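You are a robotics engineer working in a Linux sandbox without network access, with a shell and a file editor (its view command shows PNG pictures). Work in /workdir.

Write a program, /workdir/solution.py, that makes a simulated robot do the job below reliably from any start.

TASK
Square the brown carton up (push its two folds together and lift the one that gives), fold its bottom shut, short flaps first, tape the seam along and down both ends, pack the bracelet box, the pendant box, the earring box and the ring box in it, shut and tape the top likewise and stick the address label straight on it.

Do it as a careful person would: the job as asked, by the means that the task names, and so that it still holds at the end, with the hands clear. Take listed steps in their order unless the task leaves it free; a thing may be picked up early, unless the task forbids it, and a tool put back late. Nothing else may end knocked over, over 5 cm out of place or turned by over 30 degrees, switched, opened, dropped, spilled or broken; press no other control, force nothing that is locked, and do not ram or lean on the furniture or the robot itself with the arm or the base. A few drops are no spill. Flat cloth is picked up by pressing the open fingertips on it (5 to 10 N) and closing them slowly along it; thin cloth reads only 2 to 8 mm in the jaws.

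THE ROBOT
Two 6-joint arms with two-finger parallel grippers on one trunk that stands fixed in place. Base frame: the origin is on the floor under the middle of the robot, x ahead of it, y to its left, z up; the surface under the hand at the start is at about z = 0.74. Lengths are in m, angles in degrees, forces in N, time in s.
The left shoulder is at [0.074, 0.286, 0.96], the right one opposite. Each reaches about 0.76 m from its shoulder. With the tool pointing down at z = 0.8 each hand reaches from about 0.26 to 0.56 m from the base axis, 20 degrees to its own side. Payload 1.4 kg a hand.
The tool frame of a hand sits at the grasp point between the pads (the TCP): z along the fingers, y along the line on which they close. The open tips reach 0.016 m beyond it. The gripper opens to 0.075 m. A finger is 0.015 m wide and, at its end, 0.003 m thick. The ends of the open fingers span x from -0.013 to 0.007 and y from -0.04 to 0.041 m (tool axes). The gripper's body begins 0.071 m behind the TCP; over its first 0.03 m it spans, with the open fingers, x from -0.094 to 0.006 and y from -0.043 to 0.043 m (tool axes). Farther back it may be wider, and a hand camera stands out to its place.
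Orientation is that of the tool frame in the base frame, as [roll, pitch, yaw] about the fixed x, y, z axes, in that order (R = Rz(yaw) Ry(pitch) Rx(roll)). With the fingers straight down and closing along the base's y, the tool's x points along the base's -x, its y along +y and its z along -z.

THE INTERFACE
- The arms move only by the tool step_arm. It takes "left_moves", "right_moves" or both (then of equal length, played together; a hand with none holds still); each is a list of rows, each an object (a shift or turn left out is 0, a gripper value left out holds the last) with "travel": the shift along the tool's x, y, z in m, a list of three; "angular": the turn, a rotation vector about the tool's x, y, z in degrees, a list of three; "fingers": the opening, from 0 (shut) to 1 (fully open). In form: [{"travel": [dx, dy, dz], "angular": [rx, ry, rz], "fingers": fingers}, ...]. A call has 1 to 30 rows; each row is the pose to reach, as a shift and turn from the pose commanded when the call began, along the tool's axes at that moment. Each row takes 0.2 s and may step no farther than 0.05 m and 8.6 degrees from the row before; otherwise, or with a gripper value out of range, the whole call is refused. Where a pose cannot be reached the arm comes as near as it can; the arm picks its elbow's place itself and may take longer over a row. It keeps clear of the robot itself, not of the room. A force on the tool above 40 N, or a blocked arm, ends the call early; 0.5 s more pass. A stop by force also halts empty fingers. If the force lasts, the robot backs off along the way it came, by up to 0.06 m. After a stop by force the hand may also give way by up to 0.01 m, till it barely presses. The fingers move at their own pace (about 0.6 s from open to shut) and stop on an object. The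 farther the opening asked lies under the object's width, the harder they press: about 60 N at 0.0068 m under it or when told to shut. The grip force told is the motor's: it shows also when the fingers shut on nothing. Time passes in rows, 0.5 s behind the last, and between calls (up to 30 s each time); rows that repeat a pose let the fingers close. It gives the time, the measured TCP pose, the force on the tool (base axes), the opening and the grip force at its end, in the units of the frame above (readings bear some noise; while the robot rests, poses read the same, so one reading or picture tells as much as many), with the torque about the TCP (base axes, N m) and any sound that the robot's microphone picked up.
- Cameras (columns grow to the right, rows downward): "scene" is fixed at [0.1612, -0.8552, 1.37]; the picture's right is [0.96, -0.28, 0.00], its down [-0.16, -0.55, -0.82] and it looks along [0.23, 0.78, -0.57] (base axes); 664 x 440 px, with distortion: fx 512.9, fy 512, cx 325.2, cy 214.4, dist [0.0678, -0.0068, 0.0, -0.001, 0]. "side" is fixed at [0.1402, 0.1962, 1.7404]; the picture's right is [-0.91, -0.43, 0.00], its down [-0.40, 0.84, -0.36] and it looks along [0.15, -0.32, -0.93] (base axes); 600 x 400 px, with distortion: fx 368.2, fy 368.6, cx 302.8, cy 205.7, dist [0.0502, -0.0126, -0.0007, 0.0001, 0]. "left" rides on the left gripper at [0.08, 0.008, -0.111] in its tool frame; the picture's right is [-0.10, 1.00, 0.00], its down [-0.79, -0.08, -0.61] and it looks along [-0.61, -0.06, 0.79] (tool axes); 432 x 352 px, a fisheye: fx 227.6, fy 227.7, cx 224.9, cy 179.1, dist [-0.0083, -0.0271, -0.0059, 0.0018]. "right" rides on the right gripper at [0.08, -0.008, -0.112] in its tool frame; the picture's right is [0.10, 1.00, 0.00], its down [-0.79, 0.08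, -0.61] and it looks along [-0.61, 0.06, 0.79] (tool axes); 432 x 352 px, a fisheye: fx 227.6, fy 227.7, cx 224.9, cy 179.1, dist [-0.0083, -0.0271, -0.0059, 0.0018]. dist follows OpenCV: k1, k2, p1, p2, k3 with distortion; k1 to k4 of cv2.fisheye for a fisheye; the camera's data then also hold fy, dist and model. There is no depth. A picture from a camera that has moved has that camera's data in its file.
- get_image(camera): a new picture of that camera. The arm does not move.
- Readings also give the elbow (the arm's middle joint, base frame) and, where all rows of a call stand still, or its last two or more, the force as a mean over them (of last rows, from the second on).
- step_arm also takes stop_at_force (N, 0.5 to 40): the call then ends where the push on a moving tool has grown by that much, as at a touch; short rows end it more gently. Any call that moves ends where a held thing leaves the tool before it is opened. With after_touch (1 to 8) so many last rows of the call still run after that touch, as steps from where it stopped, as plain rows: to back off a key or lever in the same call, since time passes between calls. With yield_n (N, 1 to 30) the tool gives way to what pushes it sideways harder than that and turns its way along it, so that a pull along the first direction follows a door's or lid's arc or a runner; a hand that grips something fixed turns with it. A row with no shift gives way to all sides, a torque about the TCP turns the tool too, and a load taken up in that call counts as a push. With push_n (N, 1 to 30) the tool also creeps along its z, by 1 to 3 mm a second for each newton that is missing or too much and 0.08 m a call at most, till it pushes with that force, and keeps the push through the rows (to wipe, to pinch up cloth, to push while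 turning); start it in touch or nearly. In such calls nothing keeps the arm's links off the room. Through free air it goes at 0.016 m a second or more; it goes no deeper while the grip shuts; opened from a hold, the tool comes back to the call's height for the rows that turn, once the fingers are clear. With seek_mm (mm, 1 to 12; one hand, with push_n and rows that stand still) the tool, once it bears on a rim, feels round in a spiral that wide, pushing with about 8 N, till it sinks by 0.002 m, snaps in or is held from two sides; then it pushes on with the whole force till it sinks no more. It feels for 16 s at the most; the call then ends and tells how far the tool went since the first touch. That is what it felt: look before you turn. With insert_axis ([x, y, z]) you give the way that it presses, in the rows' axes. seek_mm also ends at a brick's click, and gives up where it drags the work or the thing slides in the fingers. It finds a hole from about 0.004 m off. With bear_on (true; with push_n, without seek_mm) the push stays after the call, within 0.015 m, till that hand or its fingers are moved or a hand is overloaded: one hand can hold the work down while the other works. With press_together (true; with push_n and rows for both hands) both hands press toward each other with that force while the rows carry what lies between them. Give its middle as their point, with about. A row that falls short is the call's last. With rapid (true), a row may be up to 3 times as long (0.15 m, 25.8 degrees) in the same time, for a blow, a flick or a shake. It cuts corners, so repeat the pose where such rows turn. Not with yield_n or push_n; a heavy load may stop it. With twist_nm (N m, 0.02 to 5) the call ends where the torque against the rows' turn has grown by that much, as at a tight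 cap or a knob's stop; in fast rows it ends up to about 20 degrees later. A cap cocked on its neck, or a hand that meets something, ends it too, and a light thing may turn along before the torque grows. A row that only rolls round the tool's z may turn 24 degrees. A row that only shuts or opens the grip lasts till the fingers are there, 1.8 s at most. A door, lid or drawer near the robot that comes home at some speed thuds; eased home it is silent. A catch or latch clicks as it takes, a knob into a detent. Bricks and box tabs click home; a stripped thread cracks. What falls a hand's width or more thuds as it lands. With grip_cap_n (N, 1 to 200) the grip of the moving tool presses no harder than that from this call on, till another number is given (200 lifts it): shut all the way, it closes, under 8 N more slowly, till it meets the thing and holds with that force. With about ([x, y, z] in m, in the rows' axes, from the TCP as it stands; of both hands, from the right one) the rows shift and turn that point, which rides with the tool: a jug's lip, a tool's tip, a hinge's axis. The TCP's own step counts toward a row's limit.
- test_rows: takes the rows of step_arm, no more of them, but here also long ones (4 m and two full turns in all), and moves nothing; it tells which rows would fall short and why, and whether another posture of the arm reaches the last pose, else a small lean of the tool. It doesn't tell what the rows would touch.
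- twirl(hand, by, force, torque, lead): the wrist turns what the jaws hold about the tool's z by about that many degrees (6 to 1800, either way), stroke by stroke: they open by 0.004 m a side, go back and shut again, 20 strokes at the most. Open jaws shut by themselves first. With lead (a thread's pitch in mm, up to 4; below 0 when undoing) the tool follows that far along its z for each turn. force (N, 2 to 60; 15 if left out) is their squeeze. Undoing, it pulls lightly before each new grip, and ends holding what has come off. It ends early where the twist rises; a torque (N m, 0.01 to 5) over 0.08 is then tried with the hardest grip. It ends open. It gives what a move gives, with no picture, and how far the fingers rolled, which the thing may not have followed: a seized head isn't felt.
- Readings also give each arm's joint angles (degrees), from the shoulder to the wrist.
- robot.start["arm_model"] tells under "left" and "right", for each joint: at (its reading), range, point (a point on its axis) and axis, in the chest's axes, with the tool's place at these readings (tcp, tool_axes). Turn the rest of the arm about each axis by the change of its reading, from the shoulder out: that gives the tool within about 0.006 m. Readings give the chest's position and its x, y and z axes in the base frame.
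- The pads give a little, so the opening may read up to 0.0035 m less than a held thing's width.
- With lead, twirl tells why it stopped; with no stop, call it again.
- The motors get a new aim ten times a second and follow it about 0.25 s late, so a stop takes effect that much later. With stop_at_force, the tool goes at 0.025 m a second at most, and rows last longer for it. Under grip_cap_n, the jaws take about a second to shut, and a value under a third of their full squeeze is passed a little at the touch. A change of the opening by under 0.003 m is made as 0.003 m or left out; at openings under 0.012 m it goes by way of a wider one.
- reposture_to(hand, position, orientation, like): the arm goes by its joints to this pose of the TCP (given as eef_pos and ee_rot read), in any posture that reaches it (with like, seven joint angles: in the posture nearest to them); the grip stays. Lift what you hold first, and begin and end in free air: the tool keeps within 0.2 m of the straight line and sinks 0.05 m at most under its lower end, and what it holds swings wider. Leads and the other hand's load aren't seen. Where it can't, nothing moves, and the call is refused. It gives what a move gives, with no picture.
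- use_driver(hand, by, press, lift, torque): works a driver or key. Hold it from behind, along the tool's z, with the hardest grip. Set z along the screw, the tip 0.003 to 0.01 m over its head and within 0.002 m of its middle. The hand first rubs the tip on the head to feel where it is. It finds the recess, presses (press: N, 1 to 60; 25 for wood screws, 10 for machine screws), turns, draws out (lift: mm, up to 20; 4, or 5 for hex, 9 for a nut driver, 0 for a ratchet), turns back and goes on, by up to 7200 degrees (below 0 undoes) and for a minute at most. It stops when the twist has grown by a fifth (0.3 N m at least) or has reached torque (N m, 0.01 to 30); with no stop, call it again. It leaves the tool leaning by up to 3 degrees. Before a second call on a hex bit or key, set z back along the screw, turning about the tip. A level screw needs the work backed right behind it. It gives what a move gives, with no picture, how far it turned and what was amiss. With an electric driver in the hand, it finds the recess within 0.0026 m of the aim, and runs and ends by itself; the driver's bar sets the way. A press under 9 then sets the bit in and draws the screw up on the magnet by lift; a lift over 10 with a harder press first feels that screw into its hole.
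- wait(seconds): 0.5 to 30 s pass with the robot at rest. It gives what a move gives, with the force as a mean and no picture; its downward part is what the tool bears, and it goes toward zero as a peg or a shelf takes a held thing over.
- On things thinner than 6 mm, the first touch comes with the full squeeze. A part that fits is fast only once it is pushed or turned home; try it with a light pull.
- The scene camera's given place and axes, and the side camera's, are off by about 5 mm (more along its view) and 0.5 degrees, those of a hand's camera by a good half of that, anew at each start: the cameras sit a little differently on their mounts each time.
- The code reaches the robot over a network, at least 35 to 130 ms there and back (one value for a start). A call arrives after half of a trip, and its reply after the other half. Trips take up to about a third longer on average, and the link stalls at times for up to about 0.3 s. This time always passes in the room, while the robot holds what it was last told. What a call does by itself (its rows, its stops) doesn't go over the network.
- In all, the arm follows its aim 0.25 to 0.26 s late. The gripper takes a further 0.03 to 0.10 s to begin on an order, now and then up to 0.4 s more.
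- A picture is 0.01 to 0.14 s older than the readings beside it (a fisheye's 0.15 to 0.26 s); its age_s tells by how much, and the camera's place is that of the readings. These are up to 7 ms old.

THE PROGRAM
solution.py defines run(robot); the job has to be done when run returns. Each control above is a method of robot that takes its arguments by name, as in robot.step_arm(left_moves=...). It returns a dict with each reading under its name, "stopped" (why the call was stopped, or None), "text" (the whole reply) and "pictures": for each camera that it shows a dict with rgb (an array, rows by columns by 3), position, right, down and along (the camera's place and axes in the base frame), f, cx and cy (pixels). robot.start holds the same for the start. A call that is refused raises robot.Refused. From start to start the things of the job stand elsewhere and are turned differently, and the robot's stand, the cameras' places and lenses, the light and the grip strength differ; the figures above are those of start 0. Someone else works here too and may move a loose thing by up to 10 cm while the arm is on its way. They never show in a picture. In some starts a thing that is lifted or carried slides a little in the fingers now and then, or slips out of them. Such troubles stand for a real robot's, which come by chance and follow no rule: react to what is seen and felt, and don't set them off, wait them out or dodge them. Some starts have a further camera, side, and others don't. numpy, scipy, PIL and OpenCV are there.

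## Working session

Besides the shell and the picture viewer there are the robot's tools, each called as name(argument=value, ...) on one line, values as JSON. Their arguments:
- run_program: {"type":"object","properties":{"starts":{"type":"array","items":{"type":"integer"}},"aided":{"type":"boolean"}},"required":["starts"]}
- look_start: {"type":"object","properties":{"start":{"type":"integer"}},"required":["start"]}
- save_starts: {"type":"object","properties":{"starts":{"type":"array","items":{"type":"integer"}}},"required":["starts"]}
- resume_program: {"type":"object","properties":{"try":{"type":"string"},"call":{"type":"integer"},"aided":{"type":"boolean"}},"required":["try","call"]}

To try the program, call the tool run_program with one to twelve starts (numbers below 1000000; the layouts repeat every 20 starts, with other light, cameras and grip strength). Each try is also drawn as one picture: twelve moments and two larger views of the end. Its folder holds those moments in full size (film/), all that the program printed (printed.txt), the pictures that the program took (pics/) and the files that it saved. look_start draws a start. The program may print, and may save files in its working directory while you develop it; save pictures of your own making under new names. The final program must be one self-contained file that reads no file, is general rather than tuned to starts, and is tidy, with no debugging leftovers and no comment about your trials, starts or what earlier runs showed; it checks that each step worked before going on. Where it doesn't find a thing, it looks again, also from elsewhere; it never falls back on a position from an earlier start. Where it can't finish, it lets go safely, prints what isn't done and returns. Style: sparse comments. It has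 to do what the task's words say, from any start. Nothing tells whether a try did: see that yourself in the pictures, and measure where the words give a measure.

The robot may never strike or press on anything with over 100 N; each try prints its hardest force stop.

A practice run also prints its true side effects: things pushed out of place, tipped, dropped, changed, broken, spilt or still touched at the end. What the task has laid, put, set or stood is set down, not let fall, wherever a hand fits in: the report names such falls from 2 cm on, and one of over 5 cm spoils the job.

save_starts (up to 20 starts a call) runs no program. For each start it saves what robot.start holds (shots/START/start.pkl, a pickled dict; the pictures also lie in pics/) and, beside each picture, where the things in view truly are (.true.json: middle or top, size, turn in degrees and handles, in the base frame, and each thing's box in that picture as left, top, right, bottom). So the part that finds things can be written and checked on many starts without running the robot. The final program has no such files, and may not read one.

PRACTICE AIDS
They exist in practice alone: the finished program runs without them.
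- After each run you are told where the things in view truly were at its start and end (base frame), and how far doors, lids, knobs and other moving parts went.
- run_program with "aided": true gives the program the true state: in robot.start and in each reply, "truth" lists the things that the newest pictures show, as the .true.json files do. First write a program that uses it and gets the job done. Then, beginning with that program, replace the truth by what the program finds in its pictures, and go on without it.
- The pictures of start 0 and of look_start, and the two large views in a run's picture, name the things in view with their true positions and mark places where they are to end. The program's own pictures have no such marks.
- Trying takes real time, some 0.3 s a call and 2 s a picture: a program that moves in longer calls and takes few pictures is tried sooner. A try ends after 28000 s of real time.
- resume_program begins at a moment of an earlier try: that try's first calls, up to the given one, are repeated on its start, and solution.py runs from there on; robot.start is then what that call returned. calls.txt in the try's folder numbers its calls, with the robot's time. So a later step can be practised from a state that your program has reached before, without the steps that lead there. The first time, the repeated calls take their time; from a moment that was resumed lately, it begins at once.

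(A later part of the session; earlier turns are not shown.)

```bash
cd /workdir && cat src/room.py src/bench.py src/survey.py
```

```text
PLATFORM = solid(frame(p=(-0.04, 0, 0.43)), 0.43, 1.0, 0.89)
TABLETOP = solid(frame(p=(0.6, 0, TABLE - 0.05)), 1.0, 2.0, 0.1)
SKINS = {w: skin(hand_shape(w)) for w in (0.0, 0.03, 0.055, 0.075)}
PARK = dict(left=vec(-20, 0, 100, 72, 90, 0), right=vec(-20, 0, 100, 72, 90, 0))


def hand_skin(opening, behind=-1.0):
    pts = SKINS[min(SKINS, key=lambda w: abs(w - opening))]
    return pts[pts[:, 2] < -behind]


def arm_balls(links):
    """Centres of balls, 0.04 in radius, along the forearm and round the wrist."""
    forearm = [links[..., 2, :] + s * (links[..., 3, :] - links[..., 2, :]) for s in (0, 0.25, 0.5, 0.75)]
    return np.concatenate([np.stack(forearm, -2), links[..., 3:, :]], -2)


def other(hand):
    return HANDS[1 - HANDS.index(hand)]


def choose(options, gaps, what):
    """The option that leaves the most room (m)."""
    require(len(gaps) and np.max(gaps) > -0.004, f'there is no room to {what}')
    return options[int(np.argmax(gaps))]


class Room:
    """What is known to stand where, and ways for the arms between it."""

    def __init__(self, arms):
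        self.arms, self.things, self.held = arms, {}, {}
        self.load = dict.fromkeys(HANDS, np.zeros((0, 3)))

    def solids(self, *skip):
        return [s for name, thing in self.things.items() if name not in skip for s in thing.bulk()]

    def attach(self, hand, thing, grip):
        """Notes that a hand holds a thing; grip is the tool's pose seen from it."""
        self.things.pop(thing.name, None)
        self.held[hand], self.load[hand] = (thing, grip), at(inv(grip), skin(thing.extent()))

    def detach(self, hand):
        """Notes that what a hand held now lies on the table under it."""
        thing, grip = self.held.pop(hand)
        T = self.arms.pose(hand) @ inv(grip)
        self.things[thing.name] = thing.moved(on_table(*T[:2, 3], yaw_of(T)))
        self.load[hand], self.arms.load[hand] = np.zeros((0, 3)), (0.0, Z)

    def arm(self, hand, q=None, opening=None):
        """Blocks round an arm and what it holds."""
        T, links = self.arms.kin[hand].posed(self.arms.aim[hand] if q is None else q)
        pieces = hand_shape(self.arms.width(hand) if opening is None else opening)
        blocks = [around(T, p) for p in pieces + [self.load[hand]] if len(p)]
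        for i, j in ((0, 1), (2, 3), (3, 4), (4, 5)):
            link = links[j] - links[i]
            blocks.append(solid(tool((links[i] + links[j]) / 2, link, Y + 0.3 * X), 0.07, 0.07, np.linalg.norm(link) + 0.07))
        return blocks

    def gaps(self, hand, q, opening, solids, work=(), behind=0.02):
        """Room (m) at joint angles: to limits, robot, solids, and, but for the fingertips, to table and work."""
        kin = self.arms.kin[hand]
        T, links = kin.posed(q)
        motors = q - self.arms.offset[hand]
        slack = np.minimum(motors - kin.limits[:, 0], kin.limits[:, 1] - motors).min(-1)
        whole, rest = np.vstack([hand_skin(opening), self.load[hand]]), hand_skin(opening, behind)
        return np.min([slack / 250, gap_to(carried(T, whole), solids).min(-1),
                       gap_to(carried(kin.posed(motors)[0], hand_skin(opening)), [PLATFORM]).min(-1) + 0.005,
                       gap_to(carried(T, rest), [TABLETOP, *work]).min(-1),
                       gap_to(arm_balls(links), [TABLETOP, *solids, *work]).min(-1) - 0.04,
                       gap_to(arm_balls(links), [PLATFORM]).min(-1) - 0.025], axis=0)

    def ease(self, hand, T, opening, solids, work=(), behind=0.02):
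        """As gaps, for poses; those out of reach are not looked into."""
        q, slack = self.arms.solve(hand, T)
        gap = slack / 250
        gap[slack > 0] = np.minimum(gap[slack > 0], self.gaps(hand, q[slack > 0], opening, solids, work, behind))
        return gap

    def route(self, hand, goal, opening, margin=0.035):
        """Joint angles to pass on a short way to goal that keeps off everything."""
        arms, start = self.arms, self.arms.aim[hand]
        solids = self.solids() + self.arm(other(hand)) + [TABLETOP]
        ends = arms.kin[hand].posed(np.array([start, goal]))[0]
        moves = [(up * Z - back * T[:3, 2], T) for T in ends for up, back in ((0.05, 0), (0.12, 0), (0.2, 0), (0, 0.05), (0.06, 0.08))]
        near, slack = arms.solve(hand, np.array([shifted(T, d) for d, T in moves]))
        rng = np.random.default_rng(0)
        mix = rng.uniform(0, 1, (120, 1)) * (goal - start) + start + rng.normal(0, 1, (120, 6)) * (12, 14, 14, 20, 12, 12) - (0, 15, 0, 10, 0, 0)
        nodes = np.vstack([near[slack > 1], PARK[hand], mix])
        nodes = np.vstack([start, goal, nodes[self.gaps(hand, nodes, opening, solids) > 0.01][:45]])
        weight = vec(1.3, 1.3, 1, 0.7, 0.7, 0.4)
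        cost = np.linalg.norm((nodes[:, None] - nodes) * weight, axis=-1) + 8
        tight = np.minimum(self.gaps(hand, nodes[:2], opening, solids), margin) - 0.003
        known = {}
        for _ in range(250):
            before = dijkstra(cost, indices=1, return_predecessors=True)[1]
            way = [0]
            for _ in nodes:
                if way[-1] != 1:
                    way.append(before[way[-1]])
            fresh = [(i, j) for i, j in zip(way, way[1:]) if (min(i, j), max(i, j)) not in known]
            if not fresh:
                break
            for i, j in fresh:
                q = np.linspace(nodes[i], nodes[j], 3 + int(cost[i, j] / 4))
                away = np.linalg.norm((q[:, None] - nodes[:2]) * weight, axis=-1)
                short = np.minimum(margin, (tight + away / 1500).min(1)) - self.gaps(hand, q, opening, solids)
                known[min(i, j), max(i, j)] = short.max()
                cost[i, j] = cost[j, i] = cost[i, j] + 20000 * max(short.max(), 0)
        worst = max(known.get((min(i, j), max(i, j)), 1.0) for i, j in zip(way, way[1:]))
        require(worst < margin - 0.005, f'the {hand} arm finds no free way')
        return list(nodes[way[1:]])

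    def travel(self, hand, goal, fingers=None, rate=45.0):
        """Takes an arm through free air to a pose or to joint angles."""
        arms = self.arms
        q = goal if goal.ndim == 1 else arms.solve(hand, goal)[0]
        opening = max(arms.width(hand), fingers or 0)
        arms.swing(rate, fingers, hold=1, **{hand: self.route(hand, q, opening)})

    def park(self, hands=HANDS):
        for hand in hands:
            if np.abs(self.arms.aim[hand] - PARK[hand]).max() > 3:
                self.travel(hand, PARK[hand])
def sure(thing):
    return thing.share > 0.55 and thing.colour > 0.35 and thing.doubt < 0.006


def merit(thing):
    return thing.share + 0.7 * thing.colour


class Bench(Room):
    """A room that is kept up to date from pictures."""

    def __init__(self, arms):
        super().__init__(arms)
        self.table_colours, self.latest, self.stations = {}, {}, {}
        self.inland = np.where((GRID[..., 0] > 0.2) & (GRID[..., 0] < 0.7), 1.0, 0.0)

    def develop(self, view):
        usual = self.table_colours.get(view.name, vec(-0.01, -0.09, 4.8))
        view.colours, self.table_colours[view.name] = colours(view, robot_mask(self.arms, view), usual)
        view.tints = {}
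        return view

    def pictures(self, *hands, every=False):
        """Views from the fixed cameras and those of some hands, which count most; new ones only if time has passed."""
        views, now = [], self.arms.reply['time']
        for camera in [*self.arms.fixed, *(HANDS if every else hands)]:
            if self.latest.get(camera, (None,))[0] != now:
                self.latest[camera] = now, self.develop(self.arms.look(camera))
            views.append(self.latest[camera][1])
            views[-1].doubt = 0.6 if camera in hands else 1.5
        return views

    def map_table(self, views):
        """Works out how far each spot lies inside the table's free top."""
        covered = gap_to(GRID + 0.005 * Z, self.solids()) < 0.012
        top = ndimage.binary_fill_holes(ndimage.binary_closing((tint_at(views, 'table', GRID[:, :, None]) > 0.45) | covered))
        self.inland = 0.01 * (ndimage.distance_transform_edt(top) - ndimage.distance_transform_edt(~top)) - 0.005

    def inside(self, pts):
        cells = np.moveaxis((pts - GRID[0, 0])[..., :2] / 0.01, -1, 0)
        return ndimage.map_coordinates(self.inland, cells, order=1, mode='nearest')

    def hiding(self, name):
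        """Blocks that may hide the named thing."""
        held = [s for hand, (thing, grip) in self.held.items() if thing.name != name
                for s in thing.moved(self.arms.pose(hand) @ inv(grip)).bulk()]
        return held + self.solids(name, *['feeder'] * (name == 'label'), *['label'] * (name == 'carton'))

    def search(self, guesses, views, radius=2.0):
        """The best match for any of some guesses at one thing, within radius of where they put it."""
        others, spots = self.hiding(guesses[0].name), GRID[self.inland > -0.03]
        spots = spots[gap_to(spots + 0.005 * Z, others) > 0.01]
        for guess in list(guesses):
            near = spots[np.linalg.norm(spots - guess.T[:3, 3], axis=1) < radius]
            guesses = [*guesses, *(hunt(guess, views, near) if len(near) else ())]
        return max((fit(guess, views, others) for guess in guesses), key=merit)

    def vantages(self, hand, pts, count, seed=0):
        """Varied postures, well above the table, from which a hand's camera sees some points."""
        arms, middle = self.arms, pts.mean(0)
        view = View(arms.robot.start['pictures'][hand])
        view.name, view.hands, view.T = hand, {hand: (None, 0.075)}, arms.mount[hand]
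        shown = np.pad(~robot_mask(arms, view)[15:-15, 15:-15], 15)
        bearing = np.degrees(np.arctan2(*(middle - arms.kin[hand].points[0])[1::-1])) * arms.kin[hand].axes[0, 2]
        q = np.random.default_rng(seed).uniform((bearing - 35, -5, 50, 15, 50, -85), (bearing + 15, 55, 120, 82, 130, 85), (3000, 6))
        corners = carried(arms.kin[hand].posed(q)[0], np.vstack(hand_shape(0.075)))
        low, high = corners.min(1), corners.max(1)
        q = q[(np.abs(low[:, 2] - 0.922 - 0.3 * (middle[2] - TABLE)) < 0.047) & (low[:, 0] > 0.17) & (high[:, 0] < min(middle[0] + 0.17, 0.64))]
        q = q[self.gaps(hand, q, 0.075, self.solids() + self.arm(other(hand))) > 0.02]
        if not len(q):
            return []
        cameras = arms.kin[hand].posed(q)[0] @ arms.mount[hand]
        seen = pixels(shown, view.project(carried(np.linalg.inv(cameras), pts), np.eye(4))).mean(1)
        pool = q[np.argsort(0.5 * np.linalg.norm(cameras[:, :3, 3] - middle, axis=1) - seen)[:max(count, len(q) // 5)]]
        chosen = [pool[0]]
        for _ in range(count - 1):
            gap = np.min([np.linalg.norm((pool - q) / vec(15, 20, 25, 20, 20, 50), axis=1) for q in chosen], axis=0)
            chosen.append(pool[gap.argmax()])
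        return sorted(chosen, key=lambda q: q[5])

    def look_round(self, pts, seed):
        """Views of some points from new places, and then with the arms out of the way."""
        views, free = [], [hand for hand in HANDS if hand not in self.held]
        self.park(free)
        for hand in free:
            for q in self.vantages(hand, pts, 2, seed):
                self.travel(hand, q)
                views.append(self.develop(self.arms.look(hand)))
            self.park([hand])
        return views + self.pictures(every=True)

    def glimpse(self, name, *hands):
        """Whether a thing is about where and as it is believed to be; the belief is refined if so."""
        for every in (False, True):
            found = fit(self.things[name], self.pictures(*hands, every=every), self.hiding(name))
            if sure(found) and (every or found.share > 0.75 and found.doubt < 0.003):
                self.things[name] = found
                return True
        return False

    def see(self, name, *hands, instead=()):
        """Finds a thing where it is believed to be, else nearby or as one of instead, else from other viewpoints."""
        guesses = [self.things[name], *instead]
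        if self.glimpse(name, *hands) and self.things[name].share > 0.75:
            return self.things[name]
        found = self.search(guesses, self.pictures(*hands, every=True), 0.13)
        for seed, pts in enumerate((at(guesses[0].T, cuboid((0.2, 0.2, 0))), GRID[15:50:8, 15:95:10].reshape(-1, 3))):
            if not sure(found):
                found = self.search(guesses, self.look_round(pts, seed))
        require(sure(found), f'the {name} cannot be found')
        self.things[name] = found
        return found

    def approach(self, name, plan, opening):
        """Goes to the first poses of the paths that plan gives for a thing, looks again, and follows it if it has moved."""
        arms = self.arms
        for _ in range(4):
            planned = self.things[name]
            paths = plan(planned)
            self.park([hand for hand in HANDS if hand not in paths and hand not in self.held])
            for hand, path in paths.items():
                self.travel(hand, path[0], None if hand in self.held else opening)
            arms.settle(*paths)
            seen = self.see(name, *paths)
            if close(seen.T, planned.T, 0.015, 7) and all(close(arms.told(h), p[0], 0.002, 1) for h, p in paths.items()):
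                return seen, {hand: [seen.T @ inv(planned.T) @ T for T in path] for hand, path in paths.items()}
        raise Failed(f'the {name} does not stay where it was seen')

    def seen_grip(self, hand):
        """How a hand is seen to hold its thing, which may have slid or turned between the pads."""
        (thing, grip), T = self.held[hand], self.arms.pose(hand)
        found = fit(thing.moved(T @ inv(grip)), self.pictures(hand), [], T @ frame(turn(X, 90)))
        return inv(found.T) @ T if sure(found) else grip
def find_flat(room):
    """The flat carton, roughly, from cameras that are not calibrated yet."""
    arms, views = room.arms, []
    for _ in range(3):
        views += room.pictures(every=True)
        for view in views:
            view.doubt = 15 if view.name in HANDS else 3
        flat = room.search([Lying(on_table(0.4, -0.1, -90), 2)], views)
        if flat.share > 0.55 and flat.colour > 0.5:
            return flat.moved(flat.T, [2])
        arms.swing(hold=1, **{hand: (arms.aim[hand] + PARK[hand]) / 2 for hand in HANDS})
    raise Failed('the carton cannot be found')


def survey(room):
    """Calibrates arms and cameras on the flat carton, and returns the pictures taken for it."""
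    arms = room.arms
    flat = room.things['carton'] = find_flat(room)
    arms.swing(fingers=0.075, hold=1, **PARK)
    pts, dirs = flat_outline()
    before = room.pictures()
    views = list(before)
    for hand in HANDS:
        for q in room.vantages(hand, at(flat.T, pts[::6]), 7):
            arms.swing(**{hand: q}, hold=1)
            views.append(arms.look(hand))
            arms.learn(hand)
        arms.swing(**{hand: PARK[hand]}, hold=1)
    then, now = (fit(flat, pictures, []).T for pictures in (before, room.pictures()))
    require(close(then, now, 0.004, 1.5), 'the carton was moved meanwhile')
    images, F = [brownness(arms, view) for view in views], flat.T
    for reaches, least in (((30, 20, 12, 7, 4, 3), 0.6), ((12, 7, 4, 3), 0.5)):
        sightings = []
        for view, image in zip(views, images):
            T, information, share = locate_camera(arms.placed(view), image, at(F, pts), dirs @ F[:3, :3].T, reaches)
            if share > least and apart(T, view.T)[0] < 0.06:
                sightings.append((view.name, view.readings.get(view.name, [None])[0], inv(F) @ T, information))
        require(sightings, 'the carton is not seen well enough')
        F = calibrate(arms, sightings, F)
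    require(all(sum(s[0] == hand for s in sightings) > 2 for hand in HANDS), 'the hands cannot be calibrated')
    room.things['carton'], room.latest = flat.moved(F), {}
    return [room.develop(arms.placed(view)) for view in views]


def take_stock(room):
    """Finds everything that the job needs."""
    views, somewhere = survey(room), on_table(0.4, 0.1, 0)
    views += room.pictures(*HANDS)
    for view in views:
        view.doubt = 1.5
    room.map_table(views)
    for thing in [Gun('tape gun', on_table(0.4, -0.45, 0)), Label(somewhere, FEEDER)] + [Box(n, somewhere, s) for n, s in BOXES.items()]:
        found = room.search([thing], views)
        if not sure(found):
            views += room.look_round(at(thing.T, cuboid((0.3, 0.3, 0))), len(views))
            found = room.search([thing], views)
        require(sure(found), f'the {thing.name} cannot be found')
        room.things[thing.name] = found
        if thing.name == 'label':
            room.things['feeder'] = Feeder('feeder', found.T)
    room.map_table(views)
```

```bash
cd /workdir && cat src/boxes.py src/squaring.py src/turning.py
```

```text
# Place in the carton (x, y), height of release, and how the hand holds and leans the box (tilt, shift, lean).
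SLOTS = {'bracelet box': (-0.03, 0.033, 0.008, 14, -0.006, 24), 'pendant box': (-0.045, -0.017, 0.018, 11, -0.006, -11),
         'earring box': (0.048, -0.021, 0.018, 10, -0.012, -11), 'ring box': (0.062, 0.028, 0.012, 21, -0.006, 24)}


def box_grip(box, yaw, tilt, shift, lean=0):
    """Tool pose, seen from a box, with the jaws across its upper half."""
    R = turn(X, lean) @ turn(Y, -tilt)
    return fingertip(frame(turn(Z, yaw)), (shift, 0, box.size[2] - 0.014), R @ -Z, R @ X)


def box_turns(box):
    return range(0, 360, 90 if box.size[0] == box.size[1] else 180)


def packing_grips(box):
    return np.array([box_grip(box, yaw, *SLOTS[box.name][3:5]) for yaw in box_turns(box)])


def table_poses(poses):
    """From poses at a box on the table: those well above it, just above it and at it."""
    poses = np.repeat(poses[..., None, :, :], 3, -3)
    poses[..., 0, :3, 3] += 0.05 * Z - 0.02 * poses[..., 0, :3, 2]
    poses[..., 1, :3, 3] += 0.03 * Z
    return poses


def reachable(room, hand, poses, box):
    """Room for a hand at table poses (any leading shape) round a box."""
    return room.ease(hand, table_poses(poses), 0.075, room.solids(box.name), behind=0.0).min(-1)


def free_places(room, box, zone=()):
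    """Poses for a box on the table, clear of other things and of zone, and how well the right hand could pack it from each."""
    places = np.array([on_table(x, y, yaw) for x in np.arange(0.26, 0.62, 0.025) for y in np.arange(-0.35, 0.28, 0.025)
                       for yaw in range(0, 180, 30)])
    pts = carried(places, skin(box.extent()))
    gun = [(T, half + 0.04) for T, half in room.things['tape gun'].bulk()]
    places = places[(gap_to(pts, [*room.solids(box.name), *gun, *zone]).min(-1) > 0.022) & (room.inside(pts).min(-1) > 0.015)]
    return places, reachable(room, 'right', places[:, None] @ packing_grips(box), box).max(-1)


def relay_plan(room, box, places, worth):
    """The hand, its pose at the box, its grip and the place (of some, with their worth) that suit best to move a box."""
    places, worth = np.concatenate([places, places @ frame(turn(Z, 180))]), np.tile(worth, 2)
    shifts = np.unique(np.clip((-0.025, 0, 0.025), *max(box.size[0] / 2 - 0.028, 0) * vec(-1, 1)))
    holds = [(yaw, tilt, shift) for yaw in box_turns(box) for tilt in range(-50, 51, 10) for shift in shifts]
    leans, options, scores = (0, -12, 12, -24, 24), [], []
    for hand in HANDS:
        picks = np.array([[box.T @ box_grip(box, *hold, lean) for lean in leans] for hold in holds])
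        gaps = np.minimum(reachable(room, hand, picks, box), 0.014) - np.abs(leans) / 5000
        gaps -= np.array([[abs(tilt) / 12000 + abs(shift) / 12] for _, tilt, shift in holds])
        for i in np.argsort(-gaps.max(1))[:8]:
            grip = box_grip(box, *holds[i])
            slack = room.arms.solve(hand, table_poses(places @ grip))[1].min(-1)
            likely = np.argsort(-worth - np.minimum(slack / 250, 0.014))[:25]
            there = np.minimum(reachable(room, hand, places[likely] @ grip, box), gaps[i].max()) + worth[likely]
            options += [(hand, picks[i, gaps[i].argmax()], grip, place) for place in places[likely]]
            scores += list(there + 0.004)
    return choose(options, scores, f'move the {box.name}')


def take(room, name, plan):
    """Picks a box up; plan gives the hand, its pose, its grip and anything more, and what it last gave is returned."""
    arms, plans = room.arms, []

    def paths(box):
        plans.append(plan(box))
        return {plans[-1][0]: table_poses(plans[-1][1])}

    box, path = room.approach(name, paths, 0.075)
    hand, _, grip = plans[-1][:3]
    above, near, pose = path[hand]
    arms.go(**{hand: near}, speed=0.08, hold=1)
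    arms.settle(hand)
    arms.go(**{hand: pose}, speed=0.05, hold=1)
    arms.grip(hand, 0, most=40)
    require(arms.holds(hand, box.size[1]), f'the {name} was missed')
    room.attach(hand, box, grip)
    arms.go(**{hand: above}, speed=0.08, hold=1)
    require(arms.holds(hand, box.size[1]), f'the {name} has slipped')
    return plans[-1]


def put(room, hand, place):
    arms, (box, grip) = room.arms, room.held[hand]
    above, near, pose = table_poses(place @ grip)
    room.travel(hand, above)
    require(arms.holds(hand, box.size[1]), f'the {box.name} has slipped')
    sunk = TABLE - at(pose @ inv(room.seen_grip(hand)), box.extent()[0])[:, 2].min()
    pose = shifted(pose, max(sunk - 0.002, 0) * Z)
    arms.go(**{hand: shifted(pose, 0.015 * Z)}, speed=0.08, hold=1)
    arms.settle(hand)
    arms.go(**{hand: pose}, speed=0.04, hold=1)
    arms.grip(hand, 0.075)
    room.detach(hand)
    arms.go(**{hand: [near, above]}, speed=0.1, hold=1)


def relay(room, name, zone=(), for_packing=False):
    """Moves a box out of zone, and if it can be, or must be, to where the right hand can pack it from."""

    def plan(box):
        places, ease = free_places(room, box, zone)
        keep = ease > 0.008 if for_packing and (ease > 0.008).any() else ease > -1
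        worth = (np.clip(ease, -0.01, 0.025) - 0.025) / 12 - np.linalg.norm(places[:, :2, 3] - box.T[:2, 3], axis=1) / 300
        return relay_plan(room, box, places[keep], worth[keep])

    hand, _, _, place = take(room, name, plan)
    put(room, hand, place)
    see_box(room, name, hand)


def see_box(room, name, *hands):
    """Finds a box, on whichever face it lies."""
    a, b, c = BOXES[name]
    return room.see(name, *hands, instead=[Box(name, room.things[name].T, s) for s in ((a, b, c), (a, c, b), (b, c, a))])


def clear(room, zone):
    """Moves the boxes that lie in the way."""
    for name in [name for name in BOXES if name in room.things] * 2:
        box = room.things[name] if room.glimpse(name) else see_box(room, name)
        if gap_to(at(box.T, skin(box.extent(), 0.01)), zone).min() < 0.012:
            relay(room, name, zone)


def stow(room):
    """Lowers the box in the right hand into the carton, leaning, so that hand and camera pass between the flaps."""
    arms, (box, grip) = room.arms, room.held['right']
    x, y, fall, tilt, shift, lean = SLOTS[box.name]
    place = frame(turn(X, lean) @ turn(Z, 90 - 90 * np.sign(x)), (x, y, 0)) @ frame(p=-box.size[2] / 2 * Z)
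    place[2, 3] += FLOOR + fall - at(place, box.extent()[0])[:, 2].min()
    pose = place @ box_grip(box, 0, tilt, shift)
    upright = tool(*(pose[:3, i] * (1, 0, 1) for i in (3, 2, 0)))
    way = [shifted(upright, 0.17 * Z), shifted(upright, 0.09 * Z), shifted(pose, 0.03 * Z), pose]
    carton, paths = room.approach('carton', lambda carton: dict(right=[carton.T @ T for T in way]), None)
    require(arms.holds('right', box.size[1]), f'the {box.name} has slipped')
    meant, held = (at(inv(carton.T) @ paths['right'][-1] @ inv(g), box.extent()[0]) for g in (grip, room.seen_grip('right')))
    slid = vec((meant - held)[:, 0].mean(), 0, max(meant[:, 2].min() - held[:, 2].min(), 0))
    require(np.abs(slid).max() < 0.016, f'the {box.name} has slid in the fingers')
    way = [shifted(T, carton.T[:3, :3] @ slid) for T in paths['right']]
    for T in way[1:3]:
        arms.go(right=T, speed=0.07, hold=1)
        arms.correct('right')
    arms.go(right=way[3], speed=0.04, hold=1)
    require(close(arms.pose('right'), way[3], 0.014, 6), f'the {box.name} does not go in')
    arms.grip('right', box.size[1] + 0.008)
    room.detach('right')
    del room.things[box.name]
    arms.go(right=way[2], speed=0.06)
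    arms.go(right=way[1::-1], speed=0.1, hold=1)


def in_carton(room, name):
    """Whether the right hand, which is over the carton, sees the named box in it."""
    spots = at(room.things['carton'].T, block(np.arange(-0.08, 0.081, 0.01), np.arange(-0.05, 0.051, 0.01), (0.035,)))
    view = room.pictures('right')[-1]
    return np.nansum(pixels(tint(view, name), view.project(spots)) > 0.4) >= 4


def pack(room, name):
    def plan(box):
        grips = packing_grips(box)
        grip = choose(grips, reachable(room, 'right', box.T @ grips, box), f'take the {name}')
        return 'right', box.T @ grip, grip

    if name in room.things:
        box = see_box(room, name)
        for _ in range(3):
            if reachable(room, 'right', box.T @ packing_grips(box), box).max() < 0.005:
                relay(room, name, for_packing=True)
                box = room.things[name]
        take(room, name, plan)
        stow(room)
        if not in_carton(room, name):
            room.things[name] = box
            raise Failed(f'the {name} is not in the carton')
STEEP, LEANING = (tool((0, 0, 0), (0.3, b, -1), (-1, 0.15, 0)) for b in (0.42, 0.8))
NAIL = max(block((-0.005, 0.007), (-0.0025, 0.0025), (0.016,)), key=lambda p: at(STEEP, p) @ (0, 1, -0.5))


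def pin(F, a, b, z, T=STEEP):
    """The left hand's pose that puts the leading corner of its shut fingers at a place on the lying carton F."""
    return F @ shifted(T, vec(a, b, z) - at(T, NAIL))


def lever(F, a, z, b=-0.095, ahead=0.1):
    return fingertip(F, (a, b, z), (-0.5, ahead, -1), -Y)


def arc(F, angle, *where):
    """The right hand's pose that holds the right wall up at an angle."""
    r, out = np.interp(angle, (40, 90), (0.126, 0.115)), np.interp(angle, (40, 90), (0, 0.005))
    c, s = np.cos(np.radians(angle)), np.sin(np.radians(angle))
    return lever(F, 0.1 + r * c + out * s, 0.003 + r * s - out * c, *where)


def squaring_room(room, F):
    """Room for both hands, and for the carton, if it is squared at F."""
    fixed = room.solids('carton', *BOXES)
    left = [pin(F, 0, -0.15, 0.01), pin(F, 0, -0.135, 0), pin(F, 0, -0.135, 0.022, LEANING), pin(F, 0, -0.11, 0.004, LEANING),
            pin(F, -0.04, -0.135, 0.03, LEANING), pin(F, -0.04, -0.15, 0.1, LEANING)]
    right = [lever(F, 0.255, 0.06), lever(F, 0.25, 0.002), arc(F, 50), arc(F, 115), arc(F, 40, -0.02, 0.2), arc(F, 140, -0.02, 0.2)]
    swept = at(F, np.vstack([Lying(F, skew).corners() for skew in (2, 140)]))
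    return min(room.ease('left', np.array(left), 0, fixed).min(), room.ease('right', np.array(right), 0, fixed).min(),
               gap_to(swept, fixed).min() - 0.005, room.inside(at(F, [(0, -0.135, 0)]))[0] + 0.01,
               lifting_plan(room, Lying(F, 90), room.stations['folding'], fixed)[0])


def drag(room, goal, spots=((-0.04, 0, 0.009), (0.18, 0, 0.012)), force=4.0):
    """Slides the flat carton to goal under two fingertips."""

    def plan(carton):
        paths, beside = {}, []
        for hand, spot, side in zip(HANDS, spots, (-1, 1)):
            way = [at(blend(carton.T, goal, s), spot) for s in np.linspace(0, 1, 4)]
            bearing = np.degrees(np.arctan2(*(way[0] - room.arms.kin[hand].points[0])[1::-1]))
            turns = [turn(Z, bearing + aside) @ turn(Y, -lean) @ turn(Z, roll)
                     for aside in (-40, -20, 0, 20, 40) for lean in (0, 10, 20, 30) for roll in (-60, -30, 0, 30, 60)]
            poses = np.array([[fingertip(np.eye(4), p, R @ -Z, R @ -X) for p in (way[0] + 0.05 * Z, *way, way[-1] + 0.05 * Z)] for R in turns])
            aside = side * (carried(inv(carton.T) @ poses[:, 1], hand_skin(0.0))[..., 0] - 0.07)
            gaps = room.ease(hand, poses, 0.0, room.solids('carton') + beside, carton.bulk(), 0.03).min(1)
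            paths[hand] = choose(poses, np.minimum(gaps, aside.min(-1)), 'drag the carton')
            beside = [s for T in paths[hand][1::3] for s in room.arm(hand, room.arms.solve(hand, T)[0], 0.0)]
        return paths

    arms = room.arms
    carton, paths = room.approach('carton', plan, 0.0)
    arms.go(**{h: shifted(p[1], 0.015 * Z) for h, p in paths.items()}, speed=0.06, hold=1)
    arms.settle(*HANDS)
    arms.go(**{h: p[1] for h, p in paths.items()}, speed=0.04, hold=1)
    arms.press(left=force, right=force)
    push = {h: force * (0.4 * unit(p[4][:3, 3] - p[1][:3, 3]) - Z) for h, p in paths.items()}
    arms.go(**{h: p[2:5] for h, p in paths.items()}, speed=0.04, hold=1, push=push)
    room.things['carton'] = carton.moved(goal)
    arms.press(left=0, right=0)
    arms.go(**{h: p[5] for h, p in paths.items()}, speed=0.08, hold=1)


def make_room(room):
    """Moves boxes, and if need be the flat carton, so that it can be squared and then stood at the stations."""
    for _ in range(4):
        carton = room.see('carton')
        F, goal = carton.T, None
        if carton.settings[0] < 20 and squaring_room(room, F) < 0.003:
            middle = frame(p=(0.07, 0, 0))
            moves = sorted(block(np.arange(-0.04, 0.15, 0.02), np.arange(-0.1, 0.11, 0.02), range(-20, 21, 10)),
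                           key=lambda m: np.linalg.norm(m / (1, 1, 400)))
            goals = [shifted(F @ middle @ frame(turn(Z, m[2])) @ inv(middle), m * (1, 1, 0)) for m in moves]
            goals = [T for T in goals if T[0, 3] > 0.37 and gap_to(at(T, carton.corners()), room.solids('carton', *BOXES)).min() > 0.025]
            gaps = []
            for T in goals[:150]:
                gaps.append(squaring_room(room, T))
                if gaps[-1] > 0.011:
                    break
            goal = choose(goals, gaps, 'square the carton')
        there = F if goal is None else goal
        swept = [solid(there @ P, *size) for P, size in plates(140)] + carton.bulk() + carton.moved(there).bulk()
        clear(room, swept + [solid(there @ frame(p=(0.04, -0.13, 0)), 0.2, 0.05, 0.06)] + station_zone(room))
        if goal is None:
            return
        drag(room, goal)
    raise Failed('the carton does not come to where it can be squared')


def prise_open(room, lower):
    """Pins the lower layer by the ledge that its flap shows, pushes the right fold in and lifts it."""
    arms = room.arms
    carton, _ = room.approach('carton', lambda c: dict(left=[pin(c.T, 0, -0.135, 0.06)], right=[lever(c.T, 0.255, 0.06)]), 0.0)
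    F = carton.T
    nail = lambda: at(inv(F) @ arms.pose('left'), NAIL)
    arms.go(left=pin(F, 0, -0.135, 0.03), right=lever(F, 0.255, 0.03), speed=0.08, hold=1)
    arms.go(left=pin(F, 0, -0.135, -0.002), right=lever(F, 0.25, 0.002), speed=0.03, hold=1)
    table = nail()[2] - 0.002 - lower
    for s in (-0.035, -0.012, 0.008):
        arms.go(left=pin(F, 0, -0.1175 + 0.9 * s, table + 0.007 - 0.3 * s), speed=0.025, hold=1)
        if s == -0.012:
            arms.correct('left')
    arms.go(left=pin(F, 0, -0.107, table), speed=0.02, hold=1)
    arms.go(left=pin(F, 0, nail()[1], table + 0.002), speed=0.02, hold=2, push=dict(left=-12 * Z))
    F = F @ frame(p=(0, nail()[1] + 0.116, 0))
    for T in (lever(F, 0.228, 0.003), arc(F, 8), arc(F, 20), arc(F, 32)):
        arms.go(right=T, speed=0.025, hold=1)
    room.things['carton'] = carton.moved(F, [30])
    opened = room.glimpse('carton', 'right') and room.things['carton'].settings[0] > 15
    if opened:
        arms.go(left=pin(F, 0, -0.116, table + 0.002, LEANING), spin=15, hold=1)
        arms.go(right=[arc(F, a) for a in range(35, 116, 5)], speed=0.08, hold=1)
        arms.wait(5)
    end = 35 if opened else 2
    arms.go(right=[arc(F, a) for a in np.linspace(115 if opened else 32, end, 12)], speed=0.08, hold=1)
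    let_go(room, F)
    room.things['carton'] = carton.moved(F, [54 if opened else 2])


def let_go(room, F):
    arms = room.arms
    arms.press(left=0)
    left, right = (arms.told(hand) for hand in HANDS)
    arms.go(left=[shifted(left, F[:3, :3] @ d) for d in ((0, -0.02, 0.015), (0, -0.04, 0.1))],
            right=[shifted(right, F[:3, :3] @ d) for d in ((0.02, 0, 0), (0.04, 0, 0.06))], speed=0.08, hold=1)


def overfold(room):
    """Pins the lower flap and holds the walls far past square for a while, so that they spring back to square."""
    arms, first = room.arms, room.things['carton'].settings[0] - 15
    carton, _ = room.approach('carton', lambda c: dict(left=[pin(c.T, -0.04, -0.15, 0.1, LEANING)],
                                                       right=[shifted(arc(c.T, first, -0.02, 0.2), 0.1 * Z)]), 0.0)
    F = carton.T
    arms.go(left=pin(F, -0.04, -0.135, 0.03, LEANING), speed=0.1, hold=1)
    arms.go(left=pin(F, -0.04, -0.108, 0.022, LEANING), right=arc(F, first, -0.02, 0.2), speed=0.08, hold=1)
    arms.go(left=pin(F, -0.04, -0.108, 0.007, LEANING), speed=0.03, hold=2, push=dict(left=-12 * Z))
    arms.go(right=[arc(F, a, -0.02, 0.2) for a in np.linspace(first, 140, 20)], speed=0.1, hold=1)
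    arms.wait(15)
    arms.go(right=[arc(F, a, -0.02, 0.2) for a in range(135, 69, -5)], speed=0.08, hold=1)
    let_go(room, F)
    room.things['carton'] = carton.moved(F, [89])


def square(room):
    for lower in (0, 0, 0.002, -0.002, 0.001, -0.001, 0.003, 0):
        room.park()
        carton = room.see('carton', instead=[Lying(room.things['carton'].T, skew) for skew in (2, 30, 55, 85)])
        if carton.settings[0] > 82:
            return
        make_room(room)
        if carton.settings[0] > 25:
            overfold(room)
        else:
            prise_open(room, lower)
    raise Failed('the carton does not stay square')
def resting(R, xy, ends, lift=0.0):
    """Pose of the carton's middle when it is turned by R and its lowest edge is lift above the table."""
    corners = block((-HALF[0], HALF[0]), ends, (-HALF[2], HALF[2])) @ R.T
    return frame(R, (*xy[:2], TABLE + lift - corners[:, 2].min()))


@lru_cache
def upper_flap_grips():
    """Grips on the upper long flap of the lying carton, seen from its middle, and the room that they leave to the rest."""
    parts = [solid(frame(p=(0, 0, -HALF[2])) @ T, *size) for T, size in plates()]
    grips = np.array([tool((a, -0.104, 0.0717), turn(Z, yaw) @ Y, side * turn(Z, yaw) @ X)
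                      for a in np.arange(-0.06, 0.061, 0.015) for yaw in range(-60, 61, 10) for side in (1, -1)])
    free = np.minimum(gap_to(carried(grips, hand_skin(0.03)), parts[:6] + parts[8:]).min(-1),
                      gap_to(carried(grips, hand_skin(0.03, 0.049)), parts[6:8]).min(-1))
    return grips[free > 0.006], free[free > 0.006]


def lifting_plan(room, carton, station, solids):
    """Room, hand and poses to take the lying carton by its upper flap and stand it, mouth up, at a station."""
    depth = (LOW if carton.taped else HIGH) - 0.048
    ends, edge = (-HALF[1], depth), frame(p=(0, depth, -HALF[2]))
    middle = carton.T @ frame(p=(WIDE / 2 * np.cos(np.radians(carton.settings[0])), 0, HALF[2]))
    first = middle @ edge @ frame(turn(X, -15)) @ inv(edge)
    yaw = yaw_of(carton.T) + wrap(yaw_of(station) - yaw_of(carton.T), 180)
    last = resting(turn(Z, yaw) @ turn(X, -90), station[:2, 3], ends)
    way = [resting(T[:3, :3], T[:2, 3], ends, 0.016) for T in (blend(first, last, s) for s in np.linspace(0.12, 1, 8))]
    grips, free = upper_flap_grips()
    grips = grips @ np.eye(4)
    grips[:, 0, 3] += WIDE / 2 * np.cos(np.radians(carton.settings[0]))
    poses = np.array([middle, middle, first, *way, last, last]) @ grips[:, None]
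    poses[:, 0, :3, 3] += 0.008 * Z - 0.06 * poses[:, 0, :3, 2]
    poses[:, -1, :3, 3] += 0.05 * Z - 0.02 * poses[:, -1, :3, 2]
    gaps = {hand: np.minimum(room.ease(hand, poses, 0.03, solids).min(1), 2.5 * free) for hand in HANDS}
    hand = max(HANDS, key=lambda h: gaps[h].max())
    return gaps[hand].max(), hand, poses[gaps[hand].argmax()]


def postures(carton, taped):
    """The ways in which a carton that is being turned over may have come to rest."""
    T = carton.T
    return [Lying(T, 88, taped), Lying(T @ frame(turn(Z, 180)), 88, taped), Standing(T, LOW if taped else HIGH)]


def stand_up(room, station, taped):
    arms = room.arms
    carton = room.see('carton', instead=postures(room.things['carton'], taped))
    if isinstance(carton, Standing):
        return

    def plan(carton):
        gap, hand, path = lifting_plan(room, carton, station, room.solids('carton'))
        return choose([{hand: path}], [gap], 'stand the carton up')

    carton, paths = room.approach('carton', plan, 0.03)
    (hand, path), = paths.items()
    arms.go(**{hand: path[1]}, speed=0.1)
    arms.go(**{hand: path[2]}, speed=0.06)
    arms.grip(hand, 0)
    require(arms.holds(hand, BOARD), 'the flap was missed')
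    arms.go(**{hand: path[3:-2]}, speed=0.12, spin=25, hold=1)
    arms.go(**{hand: path[-2]}, speed=0.03, hold=1)
    room.things['carton'] = Standing(station, LOW if taped else HIGH)
    arms.grip(hand, 0.03)
    arms.go(**{hand: path[-1]}, speed=0.1)
    room.park()
    require(isinstance(room.see('carton', instead=postures(carton, taped)), Standing), 'the carton does not stand')


def landing(T):
    """The carton that stood at T, taped side up, once it has been drawn over."""
    return Lying(T @ frame(turn(Z, 180), (0, -0.098, 0)), 88, taped=True)


def tipping_plan(room, T, solids):
    """Room and poses for two right fingertips that press on the carton's top, draw it over and let it slide down."""
    pivot, touch = T @ frame(p=(0, -HALF[2], 0)), vec(0, 0.024, HIGH)
    spots = [touch + 0.03 * Z] + [turn(X, a) @ touch for a in (0, 10, 20, 29, 37)]
    spots += [(0, -0.085, 0.125), (0, -0.09, 0.095), (0, -0.13, 0.12)]
    turns = [turn(X, lean) for lean in (45, 40, 50, 35, 30)]
    poses = np.array([[fingertip(pivot, p, R @ -Z, side * R @ Y) for p in spots] for R in turns for side in (1, -1)])
    gaps = np.minimum(room.ease('right', poses, 0.055, solids).min(1), 0.012)
    return gaps.max(), poses[gaps.argmax()]


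def tip_over(room):
    def plan(carton):
        gap, path = tipping_plan(room, carton.T, room.solids('carton'))
        return choose([dict(right=path)], [gap], 'turn the carton over')

    arms = room.arms
    if isinstance(room.things['carton'], Lying):
        return
    standing, paths = room.approach('carton', plan, 0.055)
    path = paths['right']
    arms.go(right=blend(path[0], path[1], 0.5), speed=0.05, hold=1)
    arms.settle('right')
    arms.go(right=path[1], speed=0.04, hold=2, push=dict(right=-4 * Z))
    for T, force in zip(path[2:], (4, 4, 3, 2, 0, 0, 0)):
        arms.go(right=T, speed=0.04, push=dict(right=-force * Z))
    room.things['carton'] = landing(standing.T)
    room.park()
    carton = room.see('carton', instead=[standing, Standing(room.things['carton'].T @ frame(turn(Z, 180)), LOW)])
    require(isinstance(carton, Lying) or carton.height == LOW, 'the carton did not go over')
```

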